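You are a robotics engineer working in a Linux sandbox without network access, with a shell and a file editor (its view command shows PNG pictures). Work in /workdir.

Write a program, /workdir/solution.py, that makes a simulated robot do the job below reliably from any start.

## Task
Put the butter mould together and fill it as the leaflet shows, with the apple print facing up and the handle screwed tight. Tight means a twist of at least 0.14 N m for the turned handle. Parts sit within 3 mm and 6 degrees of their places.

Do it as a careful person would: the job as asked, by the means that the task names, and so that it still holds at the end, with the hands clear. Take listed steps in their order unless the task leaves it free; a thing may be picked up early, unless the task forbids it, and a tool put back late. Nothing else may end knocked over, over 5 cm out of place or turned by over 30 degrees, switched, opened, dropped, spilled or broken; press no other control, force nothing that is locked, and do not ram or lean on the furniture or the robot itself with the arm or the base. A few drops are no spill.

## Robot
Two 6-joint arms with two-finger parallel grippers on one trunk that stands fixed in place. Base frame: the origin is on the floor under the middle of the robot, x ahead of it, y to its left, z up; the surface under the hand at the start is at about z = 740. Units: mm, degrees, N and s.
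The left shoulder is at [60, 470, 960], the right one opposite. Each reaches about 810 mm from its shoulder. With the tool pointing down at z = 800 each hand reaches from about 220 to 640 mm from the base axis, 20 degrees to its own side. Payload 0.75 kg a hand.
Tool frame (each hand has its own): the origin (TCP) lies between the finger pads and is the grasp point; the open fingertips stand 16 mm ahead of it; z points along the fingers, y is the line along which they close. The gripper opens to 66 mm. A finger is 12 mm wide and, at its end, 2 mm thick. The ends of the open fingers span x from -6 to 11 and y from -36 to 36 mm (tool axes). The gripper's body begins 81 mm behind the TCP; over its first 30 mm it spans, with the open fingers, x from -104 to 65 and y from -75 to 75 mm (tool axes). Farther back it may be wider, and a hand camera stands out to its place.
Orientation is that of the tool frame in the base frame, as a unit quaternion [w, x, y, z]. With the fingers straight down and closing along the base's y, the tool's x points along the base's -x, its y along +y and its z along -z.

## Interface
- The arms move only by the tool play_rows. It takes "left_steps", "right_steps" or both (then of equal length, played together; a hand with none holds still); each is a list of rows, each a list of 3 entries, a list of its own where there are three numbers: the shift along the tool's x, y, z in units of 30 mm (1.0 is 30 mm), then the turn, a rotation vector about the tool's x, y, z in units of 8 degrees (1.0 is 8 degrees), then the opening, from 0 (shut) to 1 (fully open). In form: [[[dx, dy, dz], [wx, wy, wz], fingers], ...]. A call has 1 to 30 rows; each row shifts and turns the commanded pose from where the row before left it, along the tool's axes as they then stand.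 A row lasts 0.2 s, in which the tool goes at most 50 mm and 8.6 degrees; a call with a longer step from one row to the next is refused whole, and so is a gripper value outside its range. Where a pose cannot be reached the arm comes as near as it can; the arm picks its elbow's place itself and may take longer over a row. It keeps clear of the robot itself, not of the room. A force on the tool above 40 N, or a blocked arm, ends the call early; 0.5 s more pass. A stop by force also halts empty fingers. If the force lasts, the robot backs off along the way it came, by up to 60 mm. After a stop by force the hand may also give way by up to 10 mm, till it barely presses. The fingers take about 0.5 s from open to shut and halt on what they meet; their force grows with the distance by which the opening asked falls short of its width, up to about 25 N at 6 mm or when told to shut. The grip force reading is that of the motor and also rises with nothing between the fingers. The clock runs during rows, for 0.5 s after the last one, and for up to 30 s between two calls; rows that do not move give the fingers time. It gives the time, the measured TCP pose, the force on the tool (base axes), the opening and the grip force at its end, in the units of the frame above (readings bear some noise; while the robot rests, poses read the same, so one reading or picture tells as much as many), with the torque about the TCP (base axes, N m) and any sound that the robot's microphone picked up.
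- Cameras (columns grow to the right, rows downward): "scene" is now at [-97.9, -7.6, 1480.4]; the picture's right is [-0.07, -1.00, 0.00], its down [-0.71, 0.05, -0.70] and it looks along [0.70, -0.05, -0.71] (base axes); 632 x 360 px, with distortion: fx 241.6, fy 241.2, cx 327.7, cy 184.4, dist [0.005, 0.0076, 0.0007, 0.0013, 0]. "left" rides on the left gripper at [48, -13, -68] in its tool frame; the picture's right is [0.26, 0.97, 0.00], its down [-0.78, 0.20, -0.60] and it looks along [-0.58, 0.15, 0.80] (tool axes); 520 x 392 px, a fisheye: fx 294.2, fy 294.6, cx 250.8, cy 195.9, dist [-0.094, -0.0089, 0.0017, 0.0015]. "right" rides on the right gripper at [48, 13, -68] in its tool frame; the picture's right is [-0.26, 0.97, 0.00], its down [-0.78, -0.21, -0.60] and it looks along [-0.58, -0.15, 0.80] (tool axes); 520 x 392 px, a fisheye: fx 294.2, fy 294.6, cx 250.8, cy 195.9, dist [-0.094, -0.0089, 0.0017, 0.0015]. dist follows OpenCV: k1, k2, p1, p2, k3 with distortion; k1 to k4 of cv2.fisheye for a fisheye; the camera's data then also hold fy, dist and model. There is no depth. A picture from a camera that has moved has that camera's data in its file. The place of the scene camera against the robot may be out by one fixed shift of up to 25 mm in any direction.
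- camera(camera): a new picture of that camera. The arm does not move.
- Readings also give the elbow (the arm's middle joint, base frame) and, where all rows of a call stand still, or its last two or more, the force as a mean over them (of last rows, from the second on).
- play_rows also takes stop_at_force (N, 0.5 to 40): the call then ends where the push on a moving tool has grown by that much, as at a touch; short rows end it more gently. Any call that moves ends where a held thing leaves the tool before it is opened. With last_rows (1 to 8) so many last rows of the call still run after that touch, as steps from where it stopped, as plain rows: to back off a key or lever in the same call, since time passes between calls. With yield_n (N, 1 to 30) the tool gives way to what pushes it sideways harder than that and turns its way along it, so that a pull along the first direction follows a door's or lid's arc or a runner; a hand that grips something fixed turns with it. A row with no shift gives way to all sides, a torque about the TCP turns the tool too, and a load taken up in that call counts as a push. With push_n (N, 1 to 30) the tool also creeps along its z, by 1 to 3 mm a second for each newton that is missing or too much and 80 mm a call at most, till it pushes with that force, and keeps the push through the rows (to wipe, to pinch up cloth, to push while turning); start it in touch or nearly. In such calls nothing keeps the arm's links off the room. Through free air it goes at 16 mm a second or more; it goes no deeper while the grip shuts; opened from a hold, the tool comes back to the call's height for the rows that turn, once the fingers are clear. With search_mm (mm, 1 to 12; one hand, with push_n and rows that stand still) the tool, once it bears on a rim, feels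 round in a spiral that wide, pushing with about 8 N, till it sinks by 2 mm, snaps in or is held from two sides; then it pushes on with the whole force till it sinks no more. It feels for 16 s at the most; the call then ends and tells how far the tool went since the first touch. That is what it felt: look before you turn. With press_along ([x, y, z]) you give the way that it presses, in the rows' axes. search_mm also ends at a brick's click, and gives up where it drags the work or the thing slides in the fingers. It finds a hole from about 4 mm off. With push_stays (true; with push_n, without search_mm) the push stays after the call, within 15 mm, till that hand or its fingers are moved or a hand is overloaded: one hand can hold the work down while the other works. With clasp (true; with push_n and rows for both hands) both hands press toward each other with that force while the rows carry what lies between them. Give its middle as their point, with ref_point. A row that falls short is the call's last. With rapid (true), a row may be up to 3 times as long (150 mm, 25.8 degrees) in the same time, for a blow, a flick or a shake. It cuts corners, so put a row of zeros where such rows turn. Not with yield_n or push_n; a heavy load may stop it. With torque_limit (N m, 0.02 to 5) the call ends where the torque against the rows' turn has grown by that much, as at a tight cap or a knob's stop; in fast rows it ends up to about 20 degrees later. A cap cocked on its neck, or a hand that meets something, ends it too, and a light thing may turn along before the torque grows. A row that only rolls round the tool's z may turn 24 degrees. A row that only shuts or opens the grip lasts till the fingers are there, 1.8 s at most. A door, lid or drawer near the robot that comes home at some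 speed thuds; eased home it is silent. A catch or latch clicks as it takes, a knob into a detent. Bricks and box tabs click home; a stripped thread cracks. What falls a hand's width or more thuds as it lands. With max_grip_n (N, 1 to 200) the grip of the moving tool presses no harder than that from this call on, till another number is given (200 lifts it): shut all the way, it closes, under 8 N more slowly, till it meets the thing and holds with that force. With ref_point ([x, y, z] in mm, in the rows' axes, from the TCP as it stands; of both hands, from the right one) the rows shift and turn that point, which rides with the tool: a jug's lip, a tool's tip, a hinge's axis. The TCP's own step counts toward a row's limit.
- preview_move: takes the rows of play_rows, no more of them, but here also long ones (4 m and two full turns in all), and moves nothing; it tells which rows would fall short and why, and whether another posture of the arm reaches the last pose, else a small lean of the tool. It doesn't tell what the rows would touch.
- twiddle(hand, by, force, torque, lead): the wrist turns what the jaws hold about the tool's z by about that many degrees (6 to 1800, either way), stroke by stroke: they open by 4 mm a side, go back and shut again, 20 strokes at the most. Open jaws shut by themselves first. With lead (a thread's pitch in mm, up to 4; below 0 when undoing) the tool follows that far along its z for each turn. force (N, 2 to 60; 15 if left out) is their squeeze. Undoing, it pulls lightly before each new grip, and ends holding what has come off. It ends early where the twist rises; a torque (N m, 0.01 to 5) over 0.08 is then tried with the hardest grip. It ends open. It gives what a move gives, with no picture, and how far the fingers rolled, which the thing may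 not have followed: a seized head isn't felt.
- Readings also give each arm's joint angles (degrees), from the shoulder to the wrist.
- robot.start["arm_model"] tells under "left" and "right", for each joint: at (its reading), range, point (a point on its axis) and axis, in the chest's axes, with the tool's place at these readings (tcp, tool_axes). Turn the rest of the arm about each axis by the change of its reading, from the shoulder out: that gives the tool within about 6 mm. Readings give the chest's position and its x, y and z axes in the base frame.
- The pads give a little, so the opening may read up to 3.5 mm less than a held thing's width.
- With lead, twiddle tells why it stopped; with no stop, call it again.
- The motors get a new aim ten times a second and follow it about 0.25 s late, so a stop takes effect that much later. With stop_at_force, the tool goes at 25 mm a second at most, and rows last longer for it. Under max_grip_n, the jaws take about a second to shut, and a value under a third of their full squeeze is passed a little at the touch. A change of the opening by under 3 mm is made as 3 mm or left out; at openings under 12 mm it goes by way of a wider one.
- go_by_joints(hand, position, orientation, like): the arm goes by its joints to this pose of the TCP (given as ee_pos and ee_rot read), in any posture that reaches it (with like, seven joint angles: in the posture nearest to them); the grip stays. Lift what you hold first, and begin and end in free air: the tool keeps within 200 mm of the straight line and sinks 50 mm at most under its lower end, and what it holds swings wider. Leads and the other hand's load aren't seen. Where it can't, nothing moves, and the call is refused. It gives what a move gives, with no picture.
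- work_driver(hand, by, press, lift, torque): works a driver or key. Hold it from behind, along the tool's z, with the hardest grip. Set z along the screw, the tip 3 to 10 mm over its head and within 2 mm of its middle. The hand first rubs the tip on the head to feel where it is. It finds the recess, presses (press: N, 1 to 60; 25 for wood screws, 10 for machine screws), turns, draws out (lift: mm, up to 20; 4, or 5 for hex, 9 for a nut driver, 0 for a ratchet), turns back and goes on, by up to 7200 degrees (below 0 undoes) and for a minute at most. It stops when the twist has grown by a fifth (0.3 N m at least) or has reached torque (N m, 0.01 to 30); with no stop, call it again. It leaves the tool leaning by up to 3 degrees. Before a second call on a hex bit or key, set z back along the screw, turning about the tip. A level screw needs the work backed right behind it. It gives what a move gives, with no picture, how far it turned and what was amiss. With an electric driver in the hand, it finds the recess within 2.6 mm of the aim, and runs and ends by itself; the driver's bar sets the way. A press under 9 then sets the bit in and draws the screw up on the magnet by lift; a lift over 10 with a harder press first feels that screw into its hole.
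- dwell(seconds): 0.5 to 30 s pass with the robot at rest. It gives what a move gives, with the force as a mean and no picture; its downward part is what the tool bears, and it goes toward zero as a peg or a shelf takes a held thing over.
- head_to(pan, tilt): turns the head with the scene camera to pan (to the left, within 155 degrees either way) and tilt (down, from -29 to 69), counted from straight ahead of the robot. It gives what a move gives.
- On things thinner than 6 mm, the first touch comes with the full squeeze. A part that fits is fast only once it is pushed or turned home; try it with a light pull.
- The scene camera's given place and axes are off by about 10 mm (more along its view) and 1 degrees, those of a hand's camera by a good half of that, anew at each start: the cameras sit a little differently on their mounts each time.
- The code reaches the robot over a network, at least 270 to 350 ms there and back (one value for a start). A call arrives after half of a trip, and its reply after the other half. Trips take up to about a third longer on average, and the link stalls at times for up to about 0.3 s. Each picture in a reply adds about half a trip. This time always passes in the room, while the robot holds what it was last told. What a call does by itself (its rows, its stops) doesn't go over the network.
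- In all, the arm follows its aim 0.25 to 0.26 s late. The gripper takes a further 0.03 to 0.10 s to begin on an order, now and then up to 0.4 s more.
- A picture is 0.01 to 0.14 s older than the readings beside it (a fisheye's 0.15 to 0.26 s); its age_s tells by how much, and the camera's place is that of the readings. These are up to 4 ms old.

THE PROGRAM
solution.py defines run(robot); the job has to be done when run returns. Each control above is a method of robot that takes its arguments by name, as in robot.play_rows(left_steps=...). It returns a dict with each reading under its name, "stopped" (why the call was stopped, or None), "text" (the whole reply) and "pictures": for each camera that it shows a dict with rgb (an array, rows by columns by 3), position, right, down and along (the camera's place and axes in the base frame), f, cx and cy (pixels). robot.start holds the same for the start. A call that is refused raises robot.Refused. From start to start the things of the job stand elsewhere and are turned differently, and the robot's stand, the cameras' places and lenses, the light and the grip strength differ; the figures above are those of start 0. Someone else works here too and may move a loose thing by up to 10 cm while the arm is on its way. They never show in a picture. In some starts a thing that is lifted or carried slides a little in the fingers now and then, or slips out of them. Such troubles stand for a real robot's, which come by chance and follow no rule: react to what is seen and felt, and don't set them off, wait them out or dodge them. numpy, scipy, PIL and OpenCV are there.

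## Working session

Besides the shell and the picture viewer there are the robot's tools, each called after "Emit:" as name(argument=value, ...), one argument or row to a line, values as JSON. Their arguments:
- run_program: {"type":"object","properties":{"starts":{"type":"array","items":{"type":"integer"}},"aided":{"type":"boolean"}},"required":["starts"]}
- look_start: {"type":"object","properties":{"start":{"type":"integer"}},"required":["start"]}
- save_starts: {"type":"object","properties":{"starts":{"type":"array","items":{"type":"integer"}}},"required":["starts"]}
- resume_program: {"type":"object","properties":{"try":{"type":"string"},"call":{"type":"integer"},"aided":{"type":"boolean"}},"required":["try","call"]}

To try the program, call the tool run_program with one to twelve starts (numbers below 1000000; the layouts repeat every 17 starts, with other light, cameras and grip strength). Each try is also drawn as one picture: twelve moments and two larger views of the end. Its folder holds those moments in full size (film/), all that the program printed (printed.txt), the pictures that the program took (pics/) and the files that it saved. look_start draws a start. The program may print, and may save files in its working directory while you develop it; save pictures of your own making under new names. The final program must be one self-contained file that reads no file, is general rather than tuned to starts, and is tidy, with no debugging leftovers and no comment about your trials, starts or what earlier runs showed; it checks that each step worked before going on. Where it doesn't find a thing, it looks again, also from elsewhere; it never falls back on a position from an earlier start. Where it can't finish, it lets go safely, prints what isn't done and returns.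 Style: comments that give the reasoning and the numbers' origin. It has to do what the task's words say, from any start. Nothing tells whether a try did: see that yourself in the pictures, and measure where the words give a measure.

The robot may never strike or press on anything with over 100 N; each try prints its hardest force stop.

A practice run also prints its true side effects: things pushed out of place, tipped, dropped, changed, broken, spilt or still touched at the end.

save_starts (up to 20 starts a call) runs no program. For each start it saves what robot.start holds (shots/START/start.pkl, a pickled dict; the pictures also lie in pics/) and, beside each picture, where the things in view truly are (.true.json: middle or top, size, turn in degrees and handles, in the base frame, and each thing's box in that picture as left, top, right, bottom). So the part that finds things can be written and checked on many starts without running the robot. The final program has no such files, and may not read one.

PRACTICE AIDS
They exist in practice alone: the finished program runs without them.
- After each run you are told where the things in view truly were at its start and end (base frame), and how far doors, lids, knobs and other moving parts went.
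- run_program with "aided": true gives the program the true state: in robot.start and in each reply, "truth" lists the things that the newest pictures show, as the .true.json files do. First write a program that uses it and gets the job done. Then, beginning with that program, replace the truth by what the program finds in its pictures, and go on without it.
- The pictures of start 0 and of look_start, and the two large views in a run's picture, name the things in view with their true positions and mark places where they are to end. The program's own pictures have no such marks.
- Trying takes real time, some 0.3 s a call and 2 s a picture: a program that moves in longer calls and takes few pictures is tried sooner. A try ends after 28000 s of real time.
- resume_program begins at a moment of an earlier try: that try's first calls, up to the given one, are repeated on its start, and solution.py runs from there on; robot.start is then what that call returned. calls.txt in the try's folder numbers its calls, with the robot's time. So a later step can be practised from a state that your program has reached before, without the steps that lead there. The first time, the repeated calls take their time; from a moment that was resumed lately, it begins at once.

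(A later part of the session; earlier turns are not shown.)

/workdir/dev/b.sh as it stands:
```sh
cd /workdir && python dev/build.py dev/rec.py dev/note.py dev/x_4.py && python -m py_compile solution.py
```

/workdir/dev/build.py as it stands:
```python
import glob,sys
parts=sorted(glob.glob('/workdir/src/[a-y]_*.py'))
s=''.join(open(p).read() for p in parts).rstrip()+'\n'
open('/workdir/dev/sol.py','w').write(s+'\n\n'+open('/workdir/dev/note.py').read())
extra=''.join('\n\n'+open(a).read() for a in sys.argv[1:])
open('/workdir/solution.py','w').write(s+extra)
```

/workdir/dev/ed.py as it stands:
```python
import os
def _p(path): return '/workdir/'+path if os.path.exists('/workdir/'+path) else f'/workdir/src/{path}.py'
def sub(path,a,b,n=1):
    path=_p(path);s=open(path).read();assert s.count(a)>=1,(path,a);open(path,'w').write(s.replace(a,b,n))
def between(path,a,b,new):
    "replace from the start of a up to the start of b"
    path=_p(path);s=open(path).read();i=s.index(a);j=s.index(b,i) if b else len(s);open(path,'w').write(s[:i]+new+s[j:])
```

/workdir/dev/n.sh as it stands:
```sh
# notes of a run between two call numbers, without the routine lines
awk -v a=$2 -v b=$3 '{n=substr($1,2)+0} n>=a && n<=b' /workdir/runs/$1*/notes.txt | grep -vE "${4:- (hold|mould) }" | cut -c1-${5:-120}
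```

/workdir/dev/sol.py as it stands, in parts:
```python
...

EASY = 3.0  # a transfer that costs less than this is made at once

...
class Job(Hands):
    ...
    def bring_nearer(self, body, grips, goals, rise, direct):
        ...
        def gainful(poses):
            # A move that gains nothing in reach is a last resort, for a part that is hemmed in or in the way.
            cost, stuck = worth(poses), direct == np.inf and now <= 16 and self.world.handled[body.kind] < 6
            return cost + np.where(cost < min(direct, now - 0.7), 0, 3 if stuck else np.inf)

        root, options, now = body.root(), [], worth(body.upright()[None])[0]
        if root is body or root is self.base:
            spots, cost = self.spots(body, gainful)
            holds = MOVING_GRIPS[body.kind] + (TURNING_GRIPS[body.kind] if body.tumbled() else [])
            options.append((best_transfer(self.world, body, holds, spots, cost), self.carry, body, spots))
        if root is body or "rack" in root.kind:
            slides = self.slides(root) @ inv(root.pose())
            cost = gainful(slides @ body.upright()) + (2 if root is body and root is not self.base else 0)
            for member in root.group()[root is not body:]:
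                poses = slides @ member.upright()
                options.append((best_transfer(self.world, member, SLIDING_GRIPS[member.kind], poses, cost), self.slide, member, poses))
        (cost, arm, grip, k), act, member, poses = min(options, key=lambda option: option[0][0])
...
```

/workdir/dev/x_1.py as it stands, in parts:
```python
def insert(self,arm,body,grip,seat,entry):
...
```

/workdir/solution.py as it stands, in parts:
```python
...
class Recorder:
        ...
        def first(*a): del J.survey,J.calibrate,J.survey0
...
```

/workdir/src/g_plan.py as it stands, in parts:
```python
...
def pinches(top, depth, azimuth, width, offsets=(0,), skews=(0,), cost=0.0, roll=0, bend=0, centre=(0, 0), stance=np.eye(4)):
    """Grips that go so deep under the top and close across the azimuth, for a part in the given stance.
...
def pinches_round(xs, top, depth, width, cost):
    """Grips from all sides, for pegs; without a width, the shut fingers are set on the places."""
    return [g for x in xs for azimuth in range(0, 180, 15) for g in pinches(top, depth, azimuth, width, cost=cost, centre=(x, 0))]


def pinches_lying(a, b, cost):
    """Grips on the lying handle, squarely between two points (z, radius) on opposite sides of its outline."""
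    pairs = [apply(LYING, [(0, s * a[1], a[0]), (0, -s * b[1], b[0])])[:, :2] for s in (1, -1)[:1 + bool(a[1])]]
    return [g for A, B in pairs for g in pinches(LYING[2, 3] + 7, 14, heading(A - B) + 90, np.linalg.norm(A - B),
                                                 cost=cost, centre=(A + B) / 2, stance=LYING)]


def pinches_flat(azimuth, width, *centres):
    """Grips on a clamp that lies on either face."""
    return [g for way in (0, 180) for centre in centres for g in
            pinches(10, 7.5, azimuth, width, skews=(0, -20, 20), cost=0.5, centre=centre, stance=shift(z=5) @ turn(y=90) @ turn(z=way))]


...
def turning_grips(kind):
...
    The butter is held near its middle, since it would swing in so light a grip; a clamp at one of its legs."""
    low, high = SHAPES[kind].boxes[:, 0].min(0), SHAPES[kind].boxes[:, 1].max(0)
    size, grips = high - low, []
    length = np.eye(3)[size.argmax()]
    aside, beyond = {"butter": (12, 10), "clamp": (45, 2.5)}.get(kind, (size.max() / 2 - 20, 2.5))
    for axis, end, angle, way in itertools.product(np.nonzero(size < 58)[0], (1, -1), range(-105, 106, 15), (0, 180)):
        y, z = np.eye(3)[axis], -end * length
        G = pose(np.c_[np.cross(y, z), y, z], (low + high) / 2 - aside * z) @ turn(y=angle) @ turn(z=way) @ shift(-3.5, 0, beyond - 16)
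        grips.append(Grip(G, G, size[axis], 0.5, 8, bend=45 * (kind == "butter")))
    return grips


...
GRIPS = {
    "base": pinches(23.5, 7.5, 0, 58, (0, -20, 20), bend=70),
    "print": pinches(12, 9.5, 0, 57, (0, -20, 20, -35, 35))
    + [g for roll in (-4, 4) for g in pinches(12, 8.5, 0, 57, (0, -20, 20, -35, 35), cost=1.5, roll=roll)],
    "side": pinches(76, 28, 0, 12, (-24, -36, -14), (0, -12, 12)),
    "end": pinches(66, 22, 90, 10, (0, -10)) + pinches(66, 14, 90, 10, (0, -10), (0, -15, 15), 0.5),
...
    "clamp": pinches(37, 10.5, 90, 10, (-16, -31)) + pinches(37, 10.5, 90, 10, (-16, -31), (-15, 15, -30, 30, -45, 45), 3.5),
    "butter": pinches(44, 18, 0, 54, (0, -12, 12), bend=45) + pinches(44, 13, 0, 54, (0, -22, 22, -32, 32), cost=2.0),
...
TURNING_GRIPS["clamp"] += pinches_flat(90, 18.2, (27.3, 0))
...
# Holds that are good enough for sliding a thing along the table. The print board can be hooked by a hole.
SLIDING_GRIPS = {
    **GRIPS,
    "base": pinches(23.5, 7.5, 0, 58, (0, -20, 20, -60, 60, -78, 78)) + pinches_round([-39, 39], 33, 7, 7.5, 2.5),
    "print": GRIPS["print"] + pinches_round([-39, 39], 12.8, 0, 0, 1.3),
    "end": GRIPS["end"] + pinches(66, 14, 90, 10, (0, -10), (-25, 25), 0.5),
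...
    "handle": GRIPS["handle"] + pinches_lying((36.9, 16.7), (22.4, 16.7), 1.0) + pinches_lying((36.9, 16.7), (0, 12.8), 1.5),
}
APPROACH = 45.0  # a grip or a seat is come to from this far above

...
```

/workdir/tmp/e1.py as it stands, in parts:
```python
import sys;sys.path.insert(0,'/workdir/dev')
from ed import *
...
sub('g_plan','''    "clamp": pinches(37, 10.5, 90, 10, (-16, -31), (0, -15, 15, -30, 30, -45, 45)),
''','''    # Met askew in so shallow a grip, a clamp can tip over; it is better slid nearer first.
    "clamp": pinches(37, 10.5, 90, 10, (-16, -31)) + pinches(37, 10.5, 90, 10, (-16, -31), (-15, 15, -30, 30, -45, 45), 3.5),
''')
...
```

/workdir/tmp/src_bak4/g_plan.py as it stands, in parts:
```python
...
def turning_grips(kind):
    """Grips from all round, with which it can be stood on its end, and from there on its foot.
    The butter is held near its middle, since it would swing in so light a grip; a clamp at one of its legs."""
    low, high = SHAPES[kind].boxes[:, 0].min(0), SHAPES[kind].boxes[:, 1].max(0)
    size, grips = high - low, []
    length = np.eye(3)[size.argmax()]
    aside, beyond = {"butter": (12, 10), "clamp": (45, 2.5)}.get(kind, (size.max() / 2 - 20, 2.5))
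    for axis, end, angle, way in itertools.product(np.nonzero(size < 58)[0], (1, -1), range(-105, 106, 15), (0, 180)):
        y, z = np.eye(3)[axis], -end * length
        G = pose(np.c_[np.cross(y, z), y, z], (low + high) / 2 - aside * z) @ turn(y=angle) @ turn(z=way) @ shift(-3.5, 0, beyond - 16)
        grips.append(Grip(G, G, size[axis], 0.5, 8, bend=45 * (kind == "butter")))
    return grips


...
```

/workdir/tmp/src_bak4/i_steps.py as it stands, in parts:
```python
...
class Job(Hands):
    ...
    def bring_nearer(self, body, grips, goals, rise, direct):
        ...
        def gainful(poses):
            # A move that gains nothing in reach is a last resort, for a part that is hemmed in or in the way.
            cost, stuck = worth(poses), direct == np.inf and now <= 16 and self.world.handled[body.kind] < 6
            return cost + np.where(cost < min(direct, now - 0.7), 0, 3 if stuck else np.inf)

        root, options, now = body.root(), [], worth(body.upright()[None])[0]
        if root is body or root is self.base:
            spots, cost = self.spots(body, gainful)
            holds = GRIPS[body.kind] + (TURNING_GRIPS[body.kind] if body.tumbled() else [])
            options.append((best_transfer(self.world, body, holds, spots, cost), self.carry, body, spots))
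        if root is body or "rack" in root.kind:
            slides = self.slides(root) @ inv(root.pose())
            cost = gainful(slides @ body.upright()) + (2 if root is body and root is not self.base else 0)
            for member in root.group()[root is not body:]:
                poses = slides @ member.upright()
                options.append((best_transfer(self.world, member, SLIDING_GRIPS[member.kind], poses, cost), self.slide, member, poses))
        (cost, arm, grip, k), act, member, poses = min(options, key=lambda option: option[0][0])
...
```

```bash
cd /workdir && cat src/b_shapes.py
```

```text
# -------------------------------------------------------------------- shapes

class Shape:
    """A solid made of boxes (x0, x1, y0, y1, z0, z1) and turned pieces (x, y, [(z, radius), ...]).

    It keeps points along its edges, each with its piece of the edge (a vector) and the normals of the two
    faces that meet there. Rings (x, y, z, radius) are circles that show on a top face.
    chamfer(x, y, z) gives the size of the chamfer on the outer edge at that place. inner is how much
    an edge within the outline counts against the outline itself: little where the edges are rounded.
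    """

    def __init__(self, colour, boxes=(), turned=(), rings=(), chamfer=lambda x, y, z: 0.0, inner=0.5):
        self.colour, self.inner = colour, inner
        self.boxes = np.array([[b[0::2], b[1::2]] for b in boxes], float).reshape(-1, 2, 3)
        self.turned = [(np.array([x, y], float), np.array(profile, float)) for x, y, profile in turned]
        blocks = [[[*(c - p[:, 1].max()), p[0, 0]], [*(c + p[:, 1].max()), p[-1, 0]]] for c, p in self.turned]
        self.blocks = np.concatenate([self.boxes, np.reshape(blocks, (-1, 2, 3))])
        self.low, self.high = self.blocks[:, 0].min(0), self.blocks[:, 1].max(0)
        self.middle, self.radius = (self.low + self.high) / 2, np.linalg.norm(self.high - self.low) / 2
        edges = [e for box in self.boxes for e in self._box_edges(box, chamfer)]
        for centre, profile in self.turned:
            line = np.vstack([[profile[0, 0], 0], profile, [profile[-1, 0], 0]])
            normals = unit(np.diff(line, axis=0)[:, ::-1] * [-1, 1])
            edges += [self._ring(*centre, z, r, a, b) for (z, r), a, b in zip(profile, normals, normals[1:])]
        edges += [self._ring(*ring, (1, 0), (1, 0)) for ring in rings]
        self.edge = np.concatenate([np.full(len(e[0]), i) for i, e in enumerate(edges)])
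        self.points, self.along, self.face_a, self.face_b, self.convex = map(np.concatenate, zip(*edges))
        self.skin = self._skin()

    def _box_edges(self, box, chamfer):
        signs = np.array([(1, 1), (1, -1), (-1, 1), (-1, -1)])
        for axis, i, j in itertools.product(range(3), (0, 1), (0, 1)):
            d, u, v = np.roll(np.eye(3), -axis, axis=0)
            length = (box[1] - box[0]) @ d - 2
            n = max(int(length / 3.7) + 1, min(int(length / 1.1), 8))  # short edges fix a board's place along its length
            P = np.outer(box[0] @ d + 1 + length * (np.arange(n) + 0.5) / n, d) + box[i] * u + box[j] * v
            # Of the four quarters round a real edge, one (convex) or three (concave) are solid.
            solid = np.stack([self._in_boxes(P + 0.2 * (s * u + t * v)) for s, t in signs], 1)
            P, solid = P[solid.sum(1) % 2 == 1], solid[solid.sum(1) % 2 == 1]
            convex = solid.sum(1) == 1
            out = np.where(convex[:, None], -signs[solid.argmax(1)], signs[solid.argmin(1)])
            a, b, d, size = out[:, :1] * u, out[:, 1:] * v, np.tile(d * length / n, (len(P), 1)), (chamfer(*P.T) * convex)[:, None]
            cut, slant = size[:, 0] > 0, unit(a + b)
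            yield P - size * b, d, a, np.where(cut[:, None], slant, b), convex
            yield [column[cut] for column in (P - size * a, d, slant, b, convex)]

    @staticmethod
    def _ring(x, y, z, radius, normal_a, normal_b):
        n = 24 if radius > 8 else 12
        angle = np.arange(n) * 2 * np.pi / n
        out, up = np.c_[np.cos(angle), np.sin(angle), np.zeros(n)], np.array([0.0, 0.0, 1.0])
        a, b = (rise * up + outward * out for rise, outward in (normal_a, normal_b))
        return [x, y, z] + radius * out, np.cross(up, out) * radius * 2 * np.pi / n, a, b, np.ones(n, bool)

    def _in_boxes(self, P):
        return ((P[:, None] > self.boxes[:, 0]) & (P[:, None] < self.boxes[:, 1])).all(2).any(1)

    def _skin(self):
        """Points spread through the solid, a little under its surface, for colour and clearance tests."""
        grids = [np.stack(np.meshgrid(*(np.linspace(a + 2, b - 2, int((b - a) / 12) + 2) for a, b in box.T)), -1)
                 for box in self.boxes]
        for centre, profile in self.turned:
            for z in np.linspace(profile[0, 0] + 2, profile[-1, 0] - 2, 5):
                grids.append(self._ring(*centre, z, np.interp(z, *profile.T) - 2, (0, 1), (0, 1))[0])
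        return np.vstack([g.reshape(-1, 3) for g in grids])

    def outline(self, eye):
        """Edge points that face the eye: place, piece of edge, outward direction (on the silhouette), edge number."""
        view = eye - self.points
        sees_a, sees_b = (self.face_a * view).sum(1) > 0, (self.face_b * view).sum(1) > 0
        out = unit(np.cross(self.along, view))
        out *= (np.sign((out * (self.face_a + self.face_b)).sum(1)) * (sees_a != sees_b))[:, None]
        keep = np.where(self.convex, sees_a | sees_b, sees_a & sees_b) & ((sees_a != sees_b) | (self.inner > 0))
        parts = [(self.points[keep], self.along[keep], out[keep], self.edge[keep])]
        for centre, profile in self.turned:
            for (z0, r0), (z1, r1) in zip(profile, profile[1:]):
                slope, t = (r1 - r0) / (z1 - z0), np.array([[0.2], [0.5], [0.8]])
                grazing = (r0 + slope * (eye[2] - z0)) / np.linalg.norm(eye[:2] - centre)
                for sign in (1, -1) if abs(grazing) < 1 else ():
                    angle = np.radians(heading(eye[:2] - centre)) + sign * np.arccos(grazing)
                    u = np.array([np.cos(angle), np.sin(angle)])
                    parts.append((np.c_[centre + (r0 + (r1 - r0) * t) * u, z0 + (z1 - z0) * t],
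                                  np.tile(np.r_[slope * u, 1] * (z1 - z0) / 3, (3, 1)), np.tile(unit(np.r_[u, -slope]), (3, 1)),
                                  np.full(3, self.edge[-1] + len(parts))))
        return [np.concatenate(column) for column in zip(*parts)]

    def hides(self, eye, P):
        """Which of the points lie behind the solid, seen from the eye."""
        far = np.linalg.norm(P - eye, axis=1)
        ray = (P - eye) / far[:, None] + 1e-9
        thin = 0.2  # lets the solid's own silhouette through
        a, b = ((corner - eye) / ray[:, None] for corner in (self.blocks[:, 0] + thin, self.blocks[:, 1] - thin))
        enter, leave = np.minimum(a, b).max(2), np.minimum(np.maximum(a, b).min(2), far[:, None] - 2.5)
        hit = (enter < leave) & (leave > 0)
        for k, (centre, profile) in enumerate(self.turned, len(self.boxes)):
            i = np.nonzero(hit[:, k])[0]
            Q = eye + ray[i] * np.linspace(enter[i, k], leave[i, k], 16)[..., None]
            inside = np.linalg.norm(Q[..., :2] - centre, axis=-1) < np.interp(Q[..., 2], *profile.T) - 0.3
            hit[i, k] = inside.any(0)
        return hit.any(1)

    def distance(self, P):
        """Distance of each point from the solid, below zero inside it."""
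        d = np.maximum(self.blocks[:, 0] - P[..., None, :], P[..., None, :] - self.blocks[:, 1])
        return (np.linalg.norm(np.maximum(d, 0), axis=-1) + np.minimum(d.max(-1), 0)).min(-1)


def both(*boxes, axis):
    """The boxes and their mirror images along x (axis 0) or y (axis 1)."""
    i = 2 * axis
    return [c for b in boxes for c in (b, (*b[:i], -b[i + 1], -b[i], *b[i + 2:]))]


def rack(length, width, slot, gap):
    """A plate with two slots, each between two rails."""
    rails = [(-length, length, y - 3, y + 3, 8, 18.7) for y in (slot - gap - 3, slot + gap + 3)]
    return Shape("grey", [(-length, length, -width, width, 0, 8)] + both(*rails, axis=1))


# Sizes measured in close pictures. Each origin is the middle of the part's foot; the bottom
# edges are eased, so they show 1 mm above it. A side's grooves face its +y.
SHAPES = {
    "base": Shape("wood", [(-108, 108, -61.7, 61.7, 1, 13.7), (-89.3, 89.3, -29.1, 29.1, 13.7, 23.3)]
                  + both((-89.3, 89.3, 42.5, 61.7, 13.7, 23.3), axis=1) + both((89.3, 108, -61.7, 61.7, 13.7, 23.3), axis=0),
                  [(x, 0, [(23.3, 3.8), (31.7, 3.8), (33, 2.5)]) for x in (-39.1, 39.1)],
                  chamfer=lambda x, y, z: 0.8 * (abs(x) < 100) * (abs(y) < 50) * (z > 23)),
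    "print": Shape("wood", [(-50.1, 50.1, -28.6, 28.6, 1, 12.3)], rings=[(x, 0, 12.3, 5.0) for x in (-39, 39)]),
    "side": Shape("wood", [(-51.25, 51.25, -6, 6, 1, 76)]
                  + both((51.25, 62.5, -6, 2.05, 1, 76), (62.5, 68.7, -6, 6, 1, 76), (68.7, 80, -6, 6, 1, 69.1),
                         (80, 88.2, -6, 6, 1, 76), axis=0),
                  chamfer=lambda x, y, z: 1.1 * (z > 75.5) * np.where(abs(x) < 51.3, y > 2.1, (abs(y) < 5.6) * (abs(abs(x) - 74) < 8))),
    "end": Shape("wood", [(-5, 5, -33, 33, 1, 65.5)], chamfer=lambda x, y, z: 0.7 * (z > 65)),
    "clamp": Shape("wood", [(-5, 5, -52.2, 52.2, 18.2, 36.4)] + both((-5, 5, 42.6, 52.2, 1, 18.2), axis=1),
                   chamfer=lambda x, y, z: 1.5 * (z > 36)),
    "butter": Shape("butter", [(-48.9, 48.9, -26.75, 26.75, 0, 44)], chamfer=lambda x, y, z: 1.6, inner=0),
    "held butter": Shape("butter", [(-49, 49, -26.2, 26.2, 0, 44)], chamfer=lambda x, y, z: 1.6, inner=0),  # it gives
    "press": Shape("wood", [(-50.3, 50.3, -28.3, 28.3, 1, 15.5)], [(0, 0, [(15.5, 3.8), (29.2, 3.8), (30, 3)])]),
    "handle": Shape("wood", turned=[(0, 0, [(0, 12.8), (4, 12.8), (10, 9.9), (14.7, 9.9), (22.4, 16.7), (36.9, 16.7), (42, 10.1)])],
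                    inner=0.1),
    "slate": Shape("grey", [(-65, 65, -42, 42, 0, 7)]),
    "long rack": rack(70, 44, 28.2, 7.3),
    "short rack": rack(30, 41, 26.3, 6.3),
}


class Fingers:
    """The two fingers at one opening, as the hand's own camera sees them (measured in its pictures)."""

    colour, inner = "dark", 0.0
    middle, radius = np.zeros(3), 40.0
    # Corners of one finger: x, distance outward from the pad's face, z.
    TIP = [(-1.3, -0.1, 16.0), (8.3, 0.0, 16.2), (8.3, 1.9, 16.4), (-1.3, 1.9, 16.0)]
    WAIST = [(-17.5, 4.2, -30.0), (15.0, 4.2, -30.0), (17.8, 21.5, -30.0), (-17.5, 21.5, -30.0)]
    ROOT = [(-32.0, 8.0, -72.0), (24.0, 8.0, -72.0), (26.0, 40.0, -72.0), (-32.0, 40.0, -72.0)]

    def __init__(self, width):
        self.width = width
        self.corners = [(np.array([self.TIP, self.WAIST, self.ROOT]) + [0, width / 2, 0]) * [1, s, 1] for s in (1, -1)]
        self.skin = np.vstack([np.linspace(tip.mean(0), waist.mean(0), 12)[1:] for tip, waist, _ in self.corners])

    def outline(self, eye):
        parts = []
        for tip, waist, _ in self.corners:
            for a, b, n in ((tip[0], waist[0], 16), (tip[0], tip[1], 3), (tip[2], (tip[2] + 2 * waist[2]) / 3, 16)):
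                P = np.linspace(a, b, n + 3)[2:-1]
                out = unit(np.cross(b - a, eye - P))
                out *= np.sign((out * (P - (tip.mean(0) + waist.mean(0)) / 2)).sum(1))[:, None]
                parts.append((P, np.tile((b - a) / n, (n, 1)), out, np.full(n, len(parts))))
        return [np.concatenate(column) for column in zip(*parts)]

    def hulls(self):
        """Points along the edges of each finger's two convex pieces."""
        return [np.linspace(c[i], c[i + 1], 6).reshape(-1, 3) for c in self.corners for i in (0, 1)]
```

```bash
cd /workdir && cat > tmp/e2.py <<'EOF'
import sys;sys.path.insert(0,'/workdir/dev')
from ed import *
sub('g_plan','''    # Met askew in so shallow a grip, a clamp can tip over; it is better slid nearer first.
''','''    # Met askew in so shallow a grip, a clamp can tip over; it is better brought nearer first.
''')
between('g_plan','# Holds that are good enough for sliding','APPROACH = 45.0','''# Grips that only have to take a part to another place on the table; there a clamp can be held deep.
MOVING_GRIPS = {**GRIPS, "clamp": pinches(37, 22, 90, 10, (-16, -31, 0, 16, 31), (0, -15, 15, -30, 30, -45, 45))}
# Holds that are good enough for sliding a thing along the table. The print board can be hooked by a hole.
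SLIDING_GRIPS = {
    **GRIPS,
    "base": pinches(23.5, 7.5, 0, 58, (0, -20, 20, -60, 60, -78, 78)) + pinches_round([-39, 39], 33, 7, 7.5, 2.5),
    "print": GRIPS["print"] + pinches_round([-39, 39], 12.8, 0, 0, 1.3),
    "end": GRIPS["end"] + pinches(66, 14, 90, 10, (0, -10), (-25, 25), 0.5),
    "clamp": MOVING_GRIPS["clamp"] + pinches_flat(90, 18.2, (27.3, -25), (27.3, 0), (27.3, 25)) + pinches_flat(0, 9.6, (7, -47.4), (7, 47.4)),
    "handle": GRIPS["handle"] + pinches_lying((36.9, 16.7), (22.4, 16.7), 1.0) + pinches_lying((36.9, 16.7), (0, 12.8), 1.5),
}
''')
sub('i_steps','holds = GRIPS[body.kind] + (TURNING','holds = MOVING_GRIPS[body.kind] + (TURNING')
sub('g_plan','''    """Grips from all round, with which it can be stood on its end, and from there on its foot.
''','''    """Grips from all round a fallen part, with which it can be stood on its end, and from there on its foot.
''')
EOF
grep -q MOVING_GRIPS src/g_plan.py || python tmp/e2.py; sh dev/b.sh && cd dev && timeout 560 python kin.py 2>&1 | cut -c1-150
```

```text
layout 0
   site 19 [300.0 -40.0 90.0] 1.54 ['butter']
   nearer butter inf 4.43 carry right [-126.7 10.8 0.0 0.0 0.0 103.0] 0
   site 19 [300.0 -40.0 90.0] 1.54 []
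   nearer base inf 4.31 slide right [-28.7 74.7 0.0 0.0 0.0 -20.0] 0
   site 19 [300.0 -40.0 90.0] 1.54 []
   nearer side inf 1.57 slide left [20.0 -36.7 0.0 0.0 0.0 23.0] 0
   nearer handle inf 5.0 carry right [-0.3 23.0 -166.3 -141.0 0.0 -0.0] 0
   nearer handle inf 1.06 carry right [-16.7 0.0 21.0 110.4 29.6 110.4] 0
   done 17 acts 3551 rows 5 s
layout 1
   site 312 [360.0 20.0 165.0] 2.74 []
   nearer end inf 4.7 slide right [-37.5 4.7 0.0 0.0 0.0 -23.0] -25
   plan clamp 3.05 left [-0.0 -34.2 44.2 -104.1 104.1 37.9] 0
   nearer clamp 3.05 3.96 carry left [68.2 -61.7 0.0 0.0 0.0 2.0] 30
   plan butter 2.31 right [12.1 -0.0 43.7 -169.1 0.0 61.6] 0
   nearer handle inf 7.62 carry right [-0.3 -160.3 -72.8 106.0 -0.0 0.0] 0
   nearer handle inf 2.85 carry right [-16.7 0.0 21.1 -46.7 80.9 -46.7] 0
   done 16 acts 3472 rows 5 s
layout 2
   site 205 [340.0 0.0 0.0] 1.63 ['print']
   nearer print inf 4.54 carry left [129.9 94.1 0.0 -0.0 -0.0 -178.0] 0
   site 205 [340.0 0.0 0.0] 1.63 []
   nearer base 10.52 3.98 slide left [39.1 -113.5 0.0 0.0 0.0 -0.0] 0
   site 205 [340.0 0.0 0.0] 1.63 []
   plan clamp 6.72 right [0.0 8.0 41.1 -110.4 -110.4 -29.6] -45
   nearer clamp 6.72 5.47 carry right [-145.4 -32.5 0.0 -0.0 -0.0 -135.0] -45
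   nearer handle inf 1.88 carry right [-17.0 -5.3 16.0 21.2 88.2 21.2] 0
   done 16 acts 3440 rows 6 s
layout 3
   site 19 [300.0 -40.0 90.0] 1.54 []
   plan print 5.32 left [-42.2 0.0 19.0 177.3 -0.0 31.3] 0
   nearer print 5.32 4.56 slide left [-46.9 110.5 0.0 0.0 0.0 -20.0] 0
   plan end 2.54 right [-0.0 -8.4 61.7 -104.1 104.1 37.9] 0
   nearer handle inf 5.51 carry right [-0.3 287.3 -7.5 -80.0 0.0 -0.0] 0
   nearer handle inf 1.06 carry right [-16.7 -0.0 21.0 23.5 87.8 23.5] 0
   done 15 acts 3248 rows 4 s
layout 4
   site 205 [340.0 0.0 0.0] 1.63 []
   nearer handle inf 6.77 carry right [-0.3 165.9 30.7 -37.0 0.0 -0.0] 0
   nearer handle inf 1.07 carry right [-16.7 -0.0 21.0 46.7 80.9 46.7] 0
   done 14 acts 3012 rows 3 s
layout 5
   site 19 [300.0 -40.0 90.0] 1.54 []
   plan print 3.45 left [39.5 0.0 19.6 -0.0 -175.0 -0.0] 0
   plan clamp 8.43 right [0.0 19.2 44.2 104.1 104.1 -37.9] -45
   nearer clamp 8.43 7.09 carry right [167.2 7.7 0.0 0.0 0.0 -37.0] -45
   nearer handle inf 1.09 carry right [-17.0 -6.4 2.2 -115.2 22.4 -115.2] 0
   done 14 acts 3151 rows 5 s
layout 6
   site 358 [380.0 -40.0 135.0] 1.74 []
   plan side 5.7 left [32.5 -0.0 66.0 -171.7 0.0 54.1] 12
   nearer side 5.7 1.6 slide left [-5.9 -34.0 0.0 0.0 0.0 23.0] 0
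   plan clamp 6.44 right [0.0 17.1 44.6 113.4 113.4 -25.1] -30
   nearer clamp 6.44 4.46 carry right [96.2 -23.4 0.0 -0.0 -0.0 -92.0] -30
   nearer handle inf 4.39 carry right [-0.3 36.2 -12.1 -116.0 -0.0 -0.0] 0
   nearer handle inf 1.06 carry right [-16.7 -0.0 21.0 -110.4 29.6 -110.4] 0
   done 16 acts 3318 rows 5 s
layout 7
   site 31 [300.0 -20.0 90.0] 1.89 []
   plan end 3.93 right [-0.0 -1.8 69.3 -100.8 100.8 41.8] -15
   nearer end 3.93 2.44 slide right [-34.7 -5.4 0.0 0.0 0.0 -23.0] 0
   plan clamp 6.97 right [-0.0 -33.6 44.5 -107.3 107.3 33.8] 30
   plan clamp 2.24 left [-0.0 -33.6 44.5 -107.3 107.3 33.8] 0
   nearer handle inf 1.08 carry right [-17.0 10.5 34.6 126.3 2.2 126.3] 0
   done 14 acts 3084 rows 4 s
layout 8
   site 19 [300.0 -40.0 90.0] 1.56 ['butter']
   nearer butter inf 4.51 carry left [113.2 -84.9 0.0 -0.0 -0.0 -122.0] 0
   site 19 [300.0 -40.0 90.0] 1.56 []
   nearer base 7.47 3.09 slide left [-97.1 70.5 0.0 0.0 0.0 0.0] 0
   site 19 [300.0 -40.0 90.0] 1.56 []
   nearer handle inf 1.06 carry right [-17.0 1.1 27.3 126.8 1.1 126.8] 0
   done 15 acts 3197 rows 5 s
layout 9
   site 19 [300.0 -40.0 90.0] 1.56 []
   nearer base 4.74 3.03 slide left [-49.9 2.6 0.0 0.0 0.0 20.0] 0
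   site 19 [300.0 -40.0 90.0] 1.56 []
   plan end 3.35 right [-0.0 -1.7 69.7 -104.1 104.1 37.9] -15
   nearer end 3.35 2.49 slide right [-10.9 -27.5 0.0 0.0 0.0 -23.0] 0
   plan clamp 2.55 right [-0.0 -34.2 44.2 -104.1 104.1 37.9] 0
   nearer handle inf 4.79 carry right [-0.3 138.6 -170.4 -147.0 0.0 -0.0] 0
   nearer handle inf 1.06 carry right [-16.7 -0.0 21.0 23.5 87.8 23.5] 0
   done 16 acts 3337 rows 5 s
layout 10
   site 19 [300.0 -40.0 90.0] 1.54 ['print', 'butter']
   nearer print inf 4.46 carry left [-128.2 -1.2 0.0 0.0 0.0 40.0] 0
   site 19 [300.0 -40.0 90.0] 1.54 ['butter']
   nearer butter inf 4.69 carry right [55.1 184.0 -6.5 0.0 0.0 82.0] 0
   site 19 [300.0 -40.0 90.0] 1.54 []
   nearer base 5.94 2.56 slide left [-5.6 79.8 0.0 0.0 0.0 20.0] 0
   site 19 [300.0 -40.0 90.0] 1.54 []
   plan end 6.67 right [-0.0 -11.7 68.8 -97.5 97.5 45.5] -15
   nearer end 6.67 4.34 slide right [-31.5 -11.5 0.0 0.0 0.0 -23.0] -15
   nearer handle inf 4.21 carry right [-0.3 30.8 -15.1 -158.0 -0.0 -0.0] 0
   nearer handle inf 1.06 carry right [-16.7 -0.0 21.0 23.5 87.8 23.5] 0
   done 18 acts 3754 rows 6 s
layout 11
   site 55 [300.0 20.0 90.0] 2.51 []
   nearer handle inf 2.4 carry right [-17.0 48.4 192.3 -98.9 44.0 -98.9] 0
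   done 13 acts 2918 rows 3 s
layout 12
   site 205 [340.0 0.0 0.0] 1.63 ['butter']
   nearer butter inf 4.55 carry right [55.4 153.6 0.0 0.0 0.0 -23.0] 0
   site 205 [340.0 0.0 0.0] 1.63 []
   plan end 4.77 right [-0.0 -11.7 68.8 -97.5 97.5 45.5] -15
   nearer end 4.77 4.29 slide right [-27.6 -16.5 0.0 0.0 0.0 -23.0] 0
   plan clamp 7.72 left [-0.0 -19.2 44.2 -104.1 104.1 37.9] -45
   nearer clamp 7.72 6.18 carry left [-101.6 -73.9 0.0 -0.0 -0.0 -109.0] -45
   nearer handle inf 1.34 carry right [-17.0 18.0 26.5 119.3 15.7 119.3] 0
   done 16 acts 3491 rows 5 s
layout 13
   site 19 [300.0 -40.0 90.0] 1.54 ['print', 'butter']
   nearer print inf 4.35 carry left [-2.7 -99.1 0.0 0.0 0.0 175.0] 0
   site 19 [300.0 -40.0 90.0] 1.54 ['butter']
   nearer butter inf 4.72 carry right [185.8 77.2 0.0 0.0 0.0 -10.0] 0
   site 19 [300.0 -40.0 90.0] 1.54 []
   plan end 5.71 right [-0.0 -1.8 69.3 -100.8 100.8 41.8] -15
   nearer end 5.71 1.45 slide right [-37.7 6.1 0.0 0.0 0.0 -23.0] 0
   nearer handle inf 4.26 carry right [-0.3 74.3 7.9 -132.0 -0.0 -0.0] 0
   nearer handle inf 1.06 carry right [-16.7 -0.0 21.0 110.4 29.6 110.4] 0
   done 17 acts 3519 rows 5 s
layout 14
   site 213 [340.0 0.0 120.0] 1.6 []
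   nearer handle inf 1.1 carry right [-17.0 1.7 11.3 58.9 75.3 58.9] 0
   done 13 acts 2939 rows 3 s
layout 15
   site 19 [300.0 -40.0 90.0] 1.54 ['butter']
   nearer butter inf 4.71 carry right [21.6 211.1 0.0 0.0 0.0 172.0] 0
   site 19 [300.0 -40.0 90.0] 1.54 []
   nearer handle inf 1.67 carry right [-17.0 -68.9 78.9 -116.4 20.5 -116.4] 0
   done 14 acts 3196 rows 5 s
layout 16
   site 19 [300.0 -40.0 90.0] 1.54 []
   plan print 5.7 right [-38.3 0.0 21.5 0.0 145.0 0.0] 0
   nearer print 5.7 6.1 slide left [24.9 117.4 0.0 0.0 0.0 40.0] 0
   plan clamp 6.67 right [0.0 18.6 44.5 107.3 107.3 -33.8] -30
   nearer clamp 6.67 5.19 carry right [91.4 183.8 0.0 -0.0 -0.0 -146.0] -30
   nearer handle inf 1.08 carry right [-17.0 10.9 10.3 108.5 32.2 108.5] 0
   done 15 acts 3307 rows 5 s
```

```bash
cd /workdir/dev && python kin.py 7 v 2>&1 | cut -c1-150; cd .. && for r in runs/*start{7,24,41,58}; do echo $r; grep -E "plan clamp|nearer clamp" $r/notes.txt 2>/dev/null| cut -c1-150; done | tail -20
```

```text
layout 7
   site 31 [300.0 -20.0 90.0] 1.89 []
   plan print 0.06 left [-2.5 0.0 19.2 -179.8 0.0 7.9] 0
   plan side 0.43 left [21.0 -0.0 65.7 -178.5 0.0 23.5] 0
   plan side 0.0 left [-20.5 0.0 64.0 0.0 180.0 0.0] 0
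   plan end 3.93 right [-0.0 -1.8 69.3 -100.8 100.8 41.8] -15
   nearer end 3.93 2.44 slide right [-34.7 -5.4 0.0 0.0 0.0 -23.0] 0
   plan end 0.4 right [-0.0 -4.8 59.5 -116.4 -116.4 -20.5] 0
   plan end 0.1 right [-0.0 -4.3 60.0 -122.0 -122.0 -10.7] 0
   plan clamp 6.97 right [-0.0 -33.6 44.5 -107.3 107.3 33.8] 30
   nearer clamp 6.97 inf carry None
   plan clamp 2.24 left [-0.0 -33.6 44.5 -107.3 107.3 33.8] 0
   plan butter 0.0 right [3.5 0.0 42.0 0.0 180.0 0.0] 0
   plan press 1.53 left [-7.7 0.0 19.1 173.9 -0.0 46.6] 0
   plan handle inf None
   nearer handle inf 1.08 carry right [-17.0 10.5 34.6 126.3 2.2 126.3] 0
   plan handle 0.0 right [0.0 0.0 29.5 -180.0 0.0 0.0] 0
   done 14 acts 3084 rows 4 s
runs/012_start7
runs/025_start7
runs/033_start24
[263] plan clamp 3.72 right [0.0 19.2 44.2 104.1 104.1 -37.9] 30
[263] nearer clamp 3.72 5.27 carry right [-95.2 135.0 -0.0 -0.0 0.0 119.1] 30
[300] plan clamp 2.54 left [0.0 34.2 44.2 104.1 104.1 -37.9] 0
runs/036_start41
[300] plan clamp 3.66 right [0.0 19.2 44.2 104.1 104.1 -37.9] 30
[300] nearer clamp 3.66 5.17 carry right [-96.6 116.1 -0.0 0.0 0.0 118.3] 30
[343] plan clamp 2.37 left [0.0 33.6 44.5 107.3 107.3 -33.8] 0
[436] plan clamp 0.86 left [0.0 17.9 44.6 110.4 110.4 -29.6] 0
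runs/038_start58
[258] plan clamp 3.66 right [0.0 19.2 44.2 104.1 104.1 -37.9] 30
[258] nearer clamp 3.66 5.2 carry right [-107.6 119.2 -0.0 0.0 0.0 117.8] 30
[293] plan clamp 2.35 left [0.0 33.6 44.5 107.3 107.3 -33.8] 0
```

```bash
cd /workdir && cat > tmp/e3.py <<'EOF'
import sys;sys.path.insert(0,'/workdir/dev')
from ed import *
sub('g_plan','''MOVING_GRIPS = {**GRIPS, "clamp": pinches(37, 22, 90, 10, (-16, -31, 0, 16, 31), (0, -15, 15, -30, 30, -45, 45))}
''','''MOVING_GRIPS = {**GRIPS, "clamp": [g for depth in (22, 18, 14) for g in
                                   pinches(37, depth, 90, 10, (-16, -31, 0, 16), (0, -15, 15, -30, 30, -45, 45), (22 - depth) / 8)]}
''')
EOF
python tmp/e3.py; sh dev/b.sh && cd dev && timeout 560 python kin.py 1 2 5 6 7 12 16 2>&1 | grep -E "layout|clamp|done|TROUBLE|LOOP" | cut -c1-150
```

```text
layout 1
   plan clamp 3.05 left [-0.0 -34.2 44.2 -104.1 104.1 37.9] 0
   nearer clamp 3.05 3.96 carry left [68.2 -61.7 0.0 0.0 0.0 2.0] 30
   done 16 acts 3472 rows 5 s
layout 2
   plan clamp 6.72 right [0.0 8.0 41.1 -110.4 -110.4 -29.6] -45
   nearer clamp 6.72 5.33 carry right [-145.4 -32.5 0.0 -0.0 -0.0 -135.0] -45
   done 16 acts 3444 rows 6 s
layout 5
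   plan clamp 8.43 right [0.0 19.2 44.2 104.1 104.1 -37.9] -45
   nearer clamp 8.43 7.09 carry right [167.2 7.7 0.0 0.0 0.0 -37.0] -45
   done 14 acts 3151 rows 5 s
layout 6
   plan clamp 6.44 right [0.0 17.1 44.6 113.4 113.4 -25.1] -30
   nearer clamp 6.44 4.46 carry right [96.2 -23.4 0.0 -0.0 -0.0 -92.0] -30
   done 16 acts 3318 rows 5 s
layout 7
   plan clamp 6.97 right [-0.0 -33.6 44.5 -107.3 107.3 33.8] 30
   nearer clamp 6.97 5.86 carry right [86.3 -124.8 0.0 0.0 0.0 119.0] 30
   plan clamp 2.24 left [-0.0 -33.6 44.5 -107.3 107.3 33.8] 0
   done 15 acts 3238 rows 4 s
layout 12
   plan clamp 7.72 left [-0.0 -19.2 44.2 -104.1 104.1 37.9] -45
   nearer clamp 7.72 6.18 carry left [-101.6 -73.9 0.0 -0.0 -0.0 -109.0] -45
   done 16 acts 3491 rows 5 s
layout 16
   plan clamp 6.67 right [0.0 18.6 44.5 107.3 107.3 -33.8] -30
   nearer clamp 6.67 5.19 carry right [91.4 183.8 0.0 -0.0 -0.0 -146.0] -30
   done 15 acts 3307 rows 5 s
```

```bash
cd /workdir && python - <<'EOF'
import sys;sys.path.insert(0,'/workdir/dev')
from ed import *
sub('i_steps','EASY = 3.0','EASY = 3.2')
EOF
sh dev/b.sh; cd dev; sh n.sh 038_start59 140 175 'xxx' 170 | head -50
```

```text
[142] site 0 [340.4 -0.5 -30.2] 0.03 []
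[142] plan print 0.02 left [-2.5 0.0 19.2 -179.8 0.0 7.9] 0
[144] confirm print 0.94 [0.1 0.1 0.3 0.0 0.0 -0.0]
[147] confirm print 0.91 [0.4 -0.1 0.1 0.0 0.1 0.0]
[148] at grip [-0.8 0.1 -1.7 0.0 -0.2 0.2]
[149] gripped 55.8 22.2
[151] hold 0.87 [-1.4 -0.2 -1.6 -0.3 0.2 0.1]
[153] hold 0.92 [-12.4 -0.3 10.4 -0.4 -0.1 0.3]
[153] mould []
[153] wait [11.7 -1.8 41.7 -0.7 0.2 0.2]
[158] hold 0.89 [-3.0 -0.3 -4.0 -0.5 7.3 0.0]
[158] mould [('base', 0.79)]
[158] hover [-14.9 -1.7 6.7 0.1 7.8 -0.2]
[163] hold 0.88 [-2.9 -0.2 -3.5 -0.5 8.4 -0.0]
[163] mould [('base', 0.55)]
[163] hover [-0.3 0.5 12.1 -0.2 0.6 0.2]
[164] down 5 [-1.3 2.5 9.4 0.3 0.5 -0.3] [-1.9 3.6 -1.0]
[165] down -1 [-3.3 3.3 8.8 0.6 1.0 -0.1] [4.8 -9.8 6.1]
[166] feel : it sank and bears again, or is held from [2.8, -2.2, -4.1]
[167] hold 0.92 [-4.3 -0.2 0.4 -0.4 14.6 -0.0]
[167] mould [('base', 0.58)]
[167] end [-8.4 4.0 8.0 0.8 7.3 -0.4]
[167] AGAIN print [-8.4 4.0 8.0 0.8 7.3 -0.4]
[169] hold 0.93 [-4.3 -0.2 0.3 -0.4 14.7 -0.0]
[169] mould [('base', 0.63)]
[169] wait [-5.9 6.6 23.5 1.5 7.1 -0.6]
[173] hold 0.93 [-4.4 -0.2 0.4 -0.4 14.7 -0.1]
[173] mould [('base', 0.66)]
[173] hover [-0.5 -0.3 20.4 -0.2 -0.1 -0.2]
```

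```bash
cd /workdir/dev && timeout 500 python ov.py 038_start59 153 0.85 new v 2>&1 | tail -30 | cut -c1-170
```

```text
[142] site 0 [340.4 -0.5 -30.2] 0.03 []
[142] plan print 0.02 left [-2.5 0.0 19.2 -179.8 0.0 7.9] 0
[144] confirm print 0.94 [0.1 0.1 0.3 0.0 0.0 -0.0]
[147] confirm print 0.91 [0.4 -0.1 0.1 0.0 0.1 0.0]
[148] at grip [-0.8 0.1 -1.7 0.0 -0.2 0.2]
[149] gripped 55.8 22.2
[151] hold 0.87 [-1.4 -0.2 -1.6 -0.3 0.2 0.1]
[153] hold 0.84 [-1.0 -0.2 -1.8 -0.4 -0.0 0.2]
[153] mould [('base', 0.91)]
[153] wait [0.2 -2.4 29.7 -0.8 0.4 -0.1]
```

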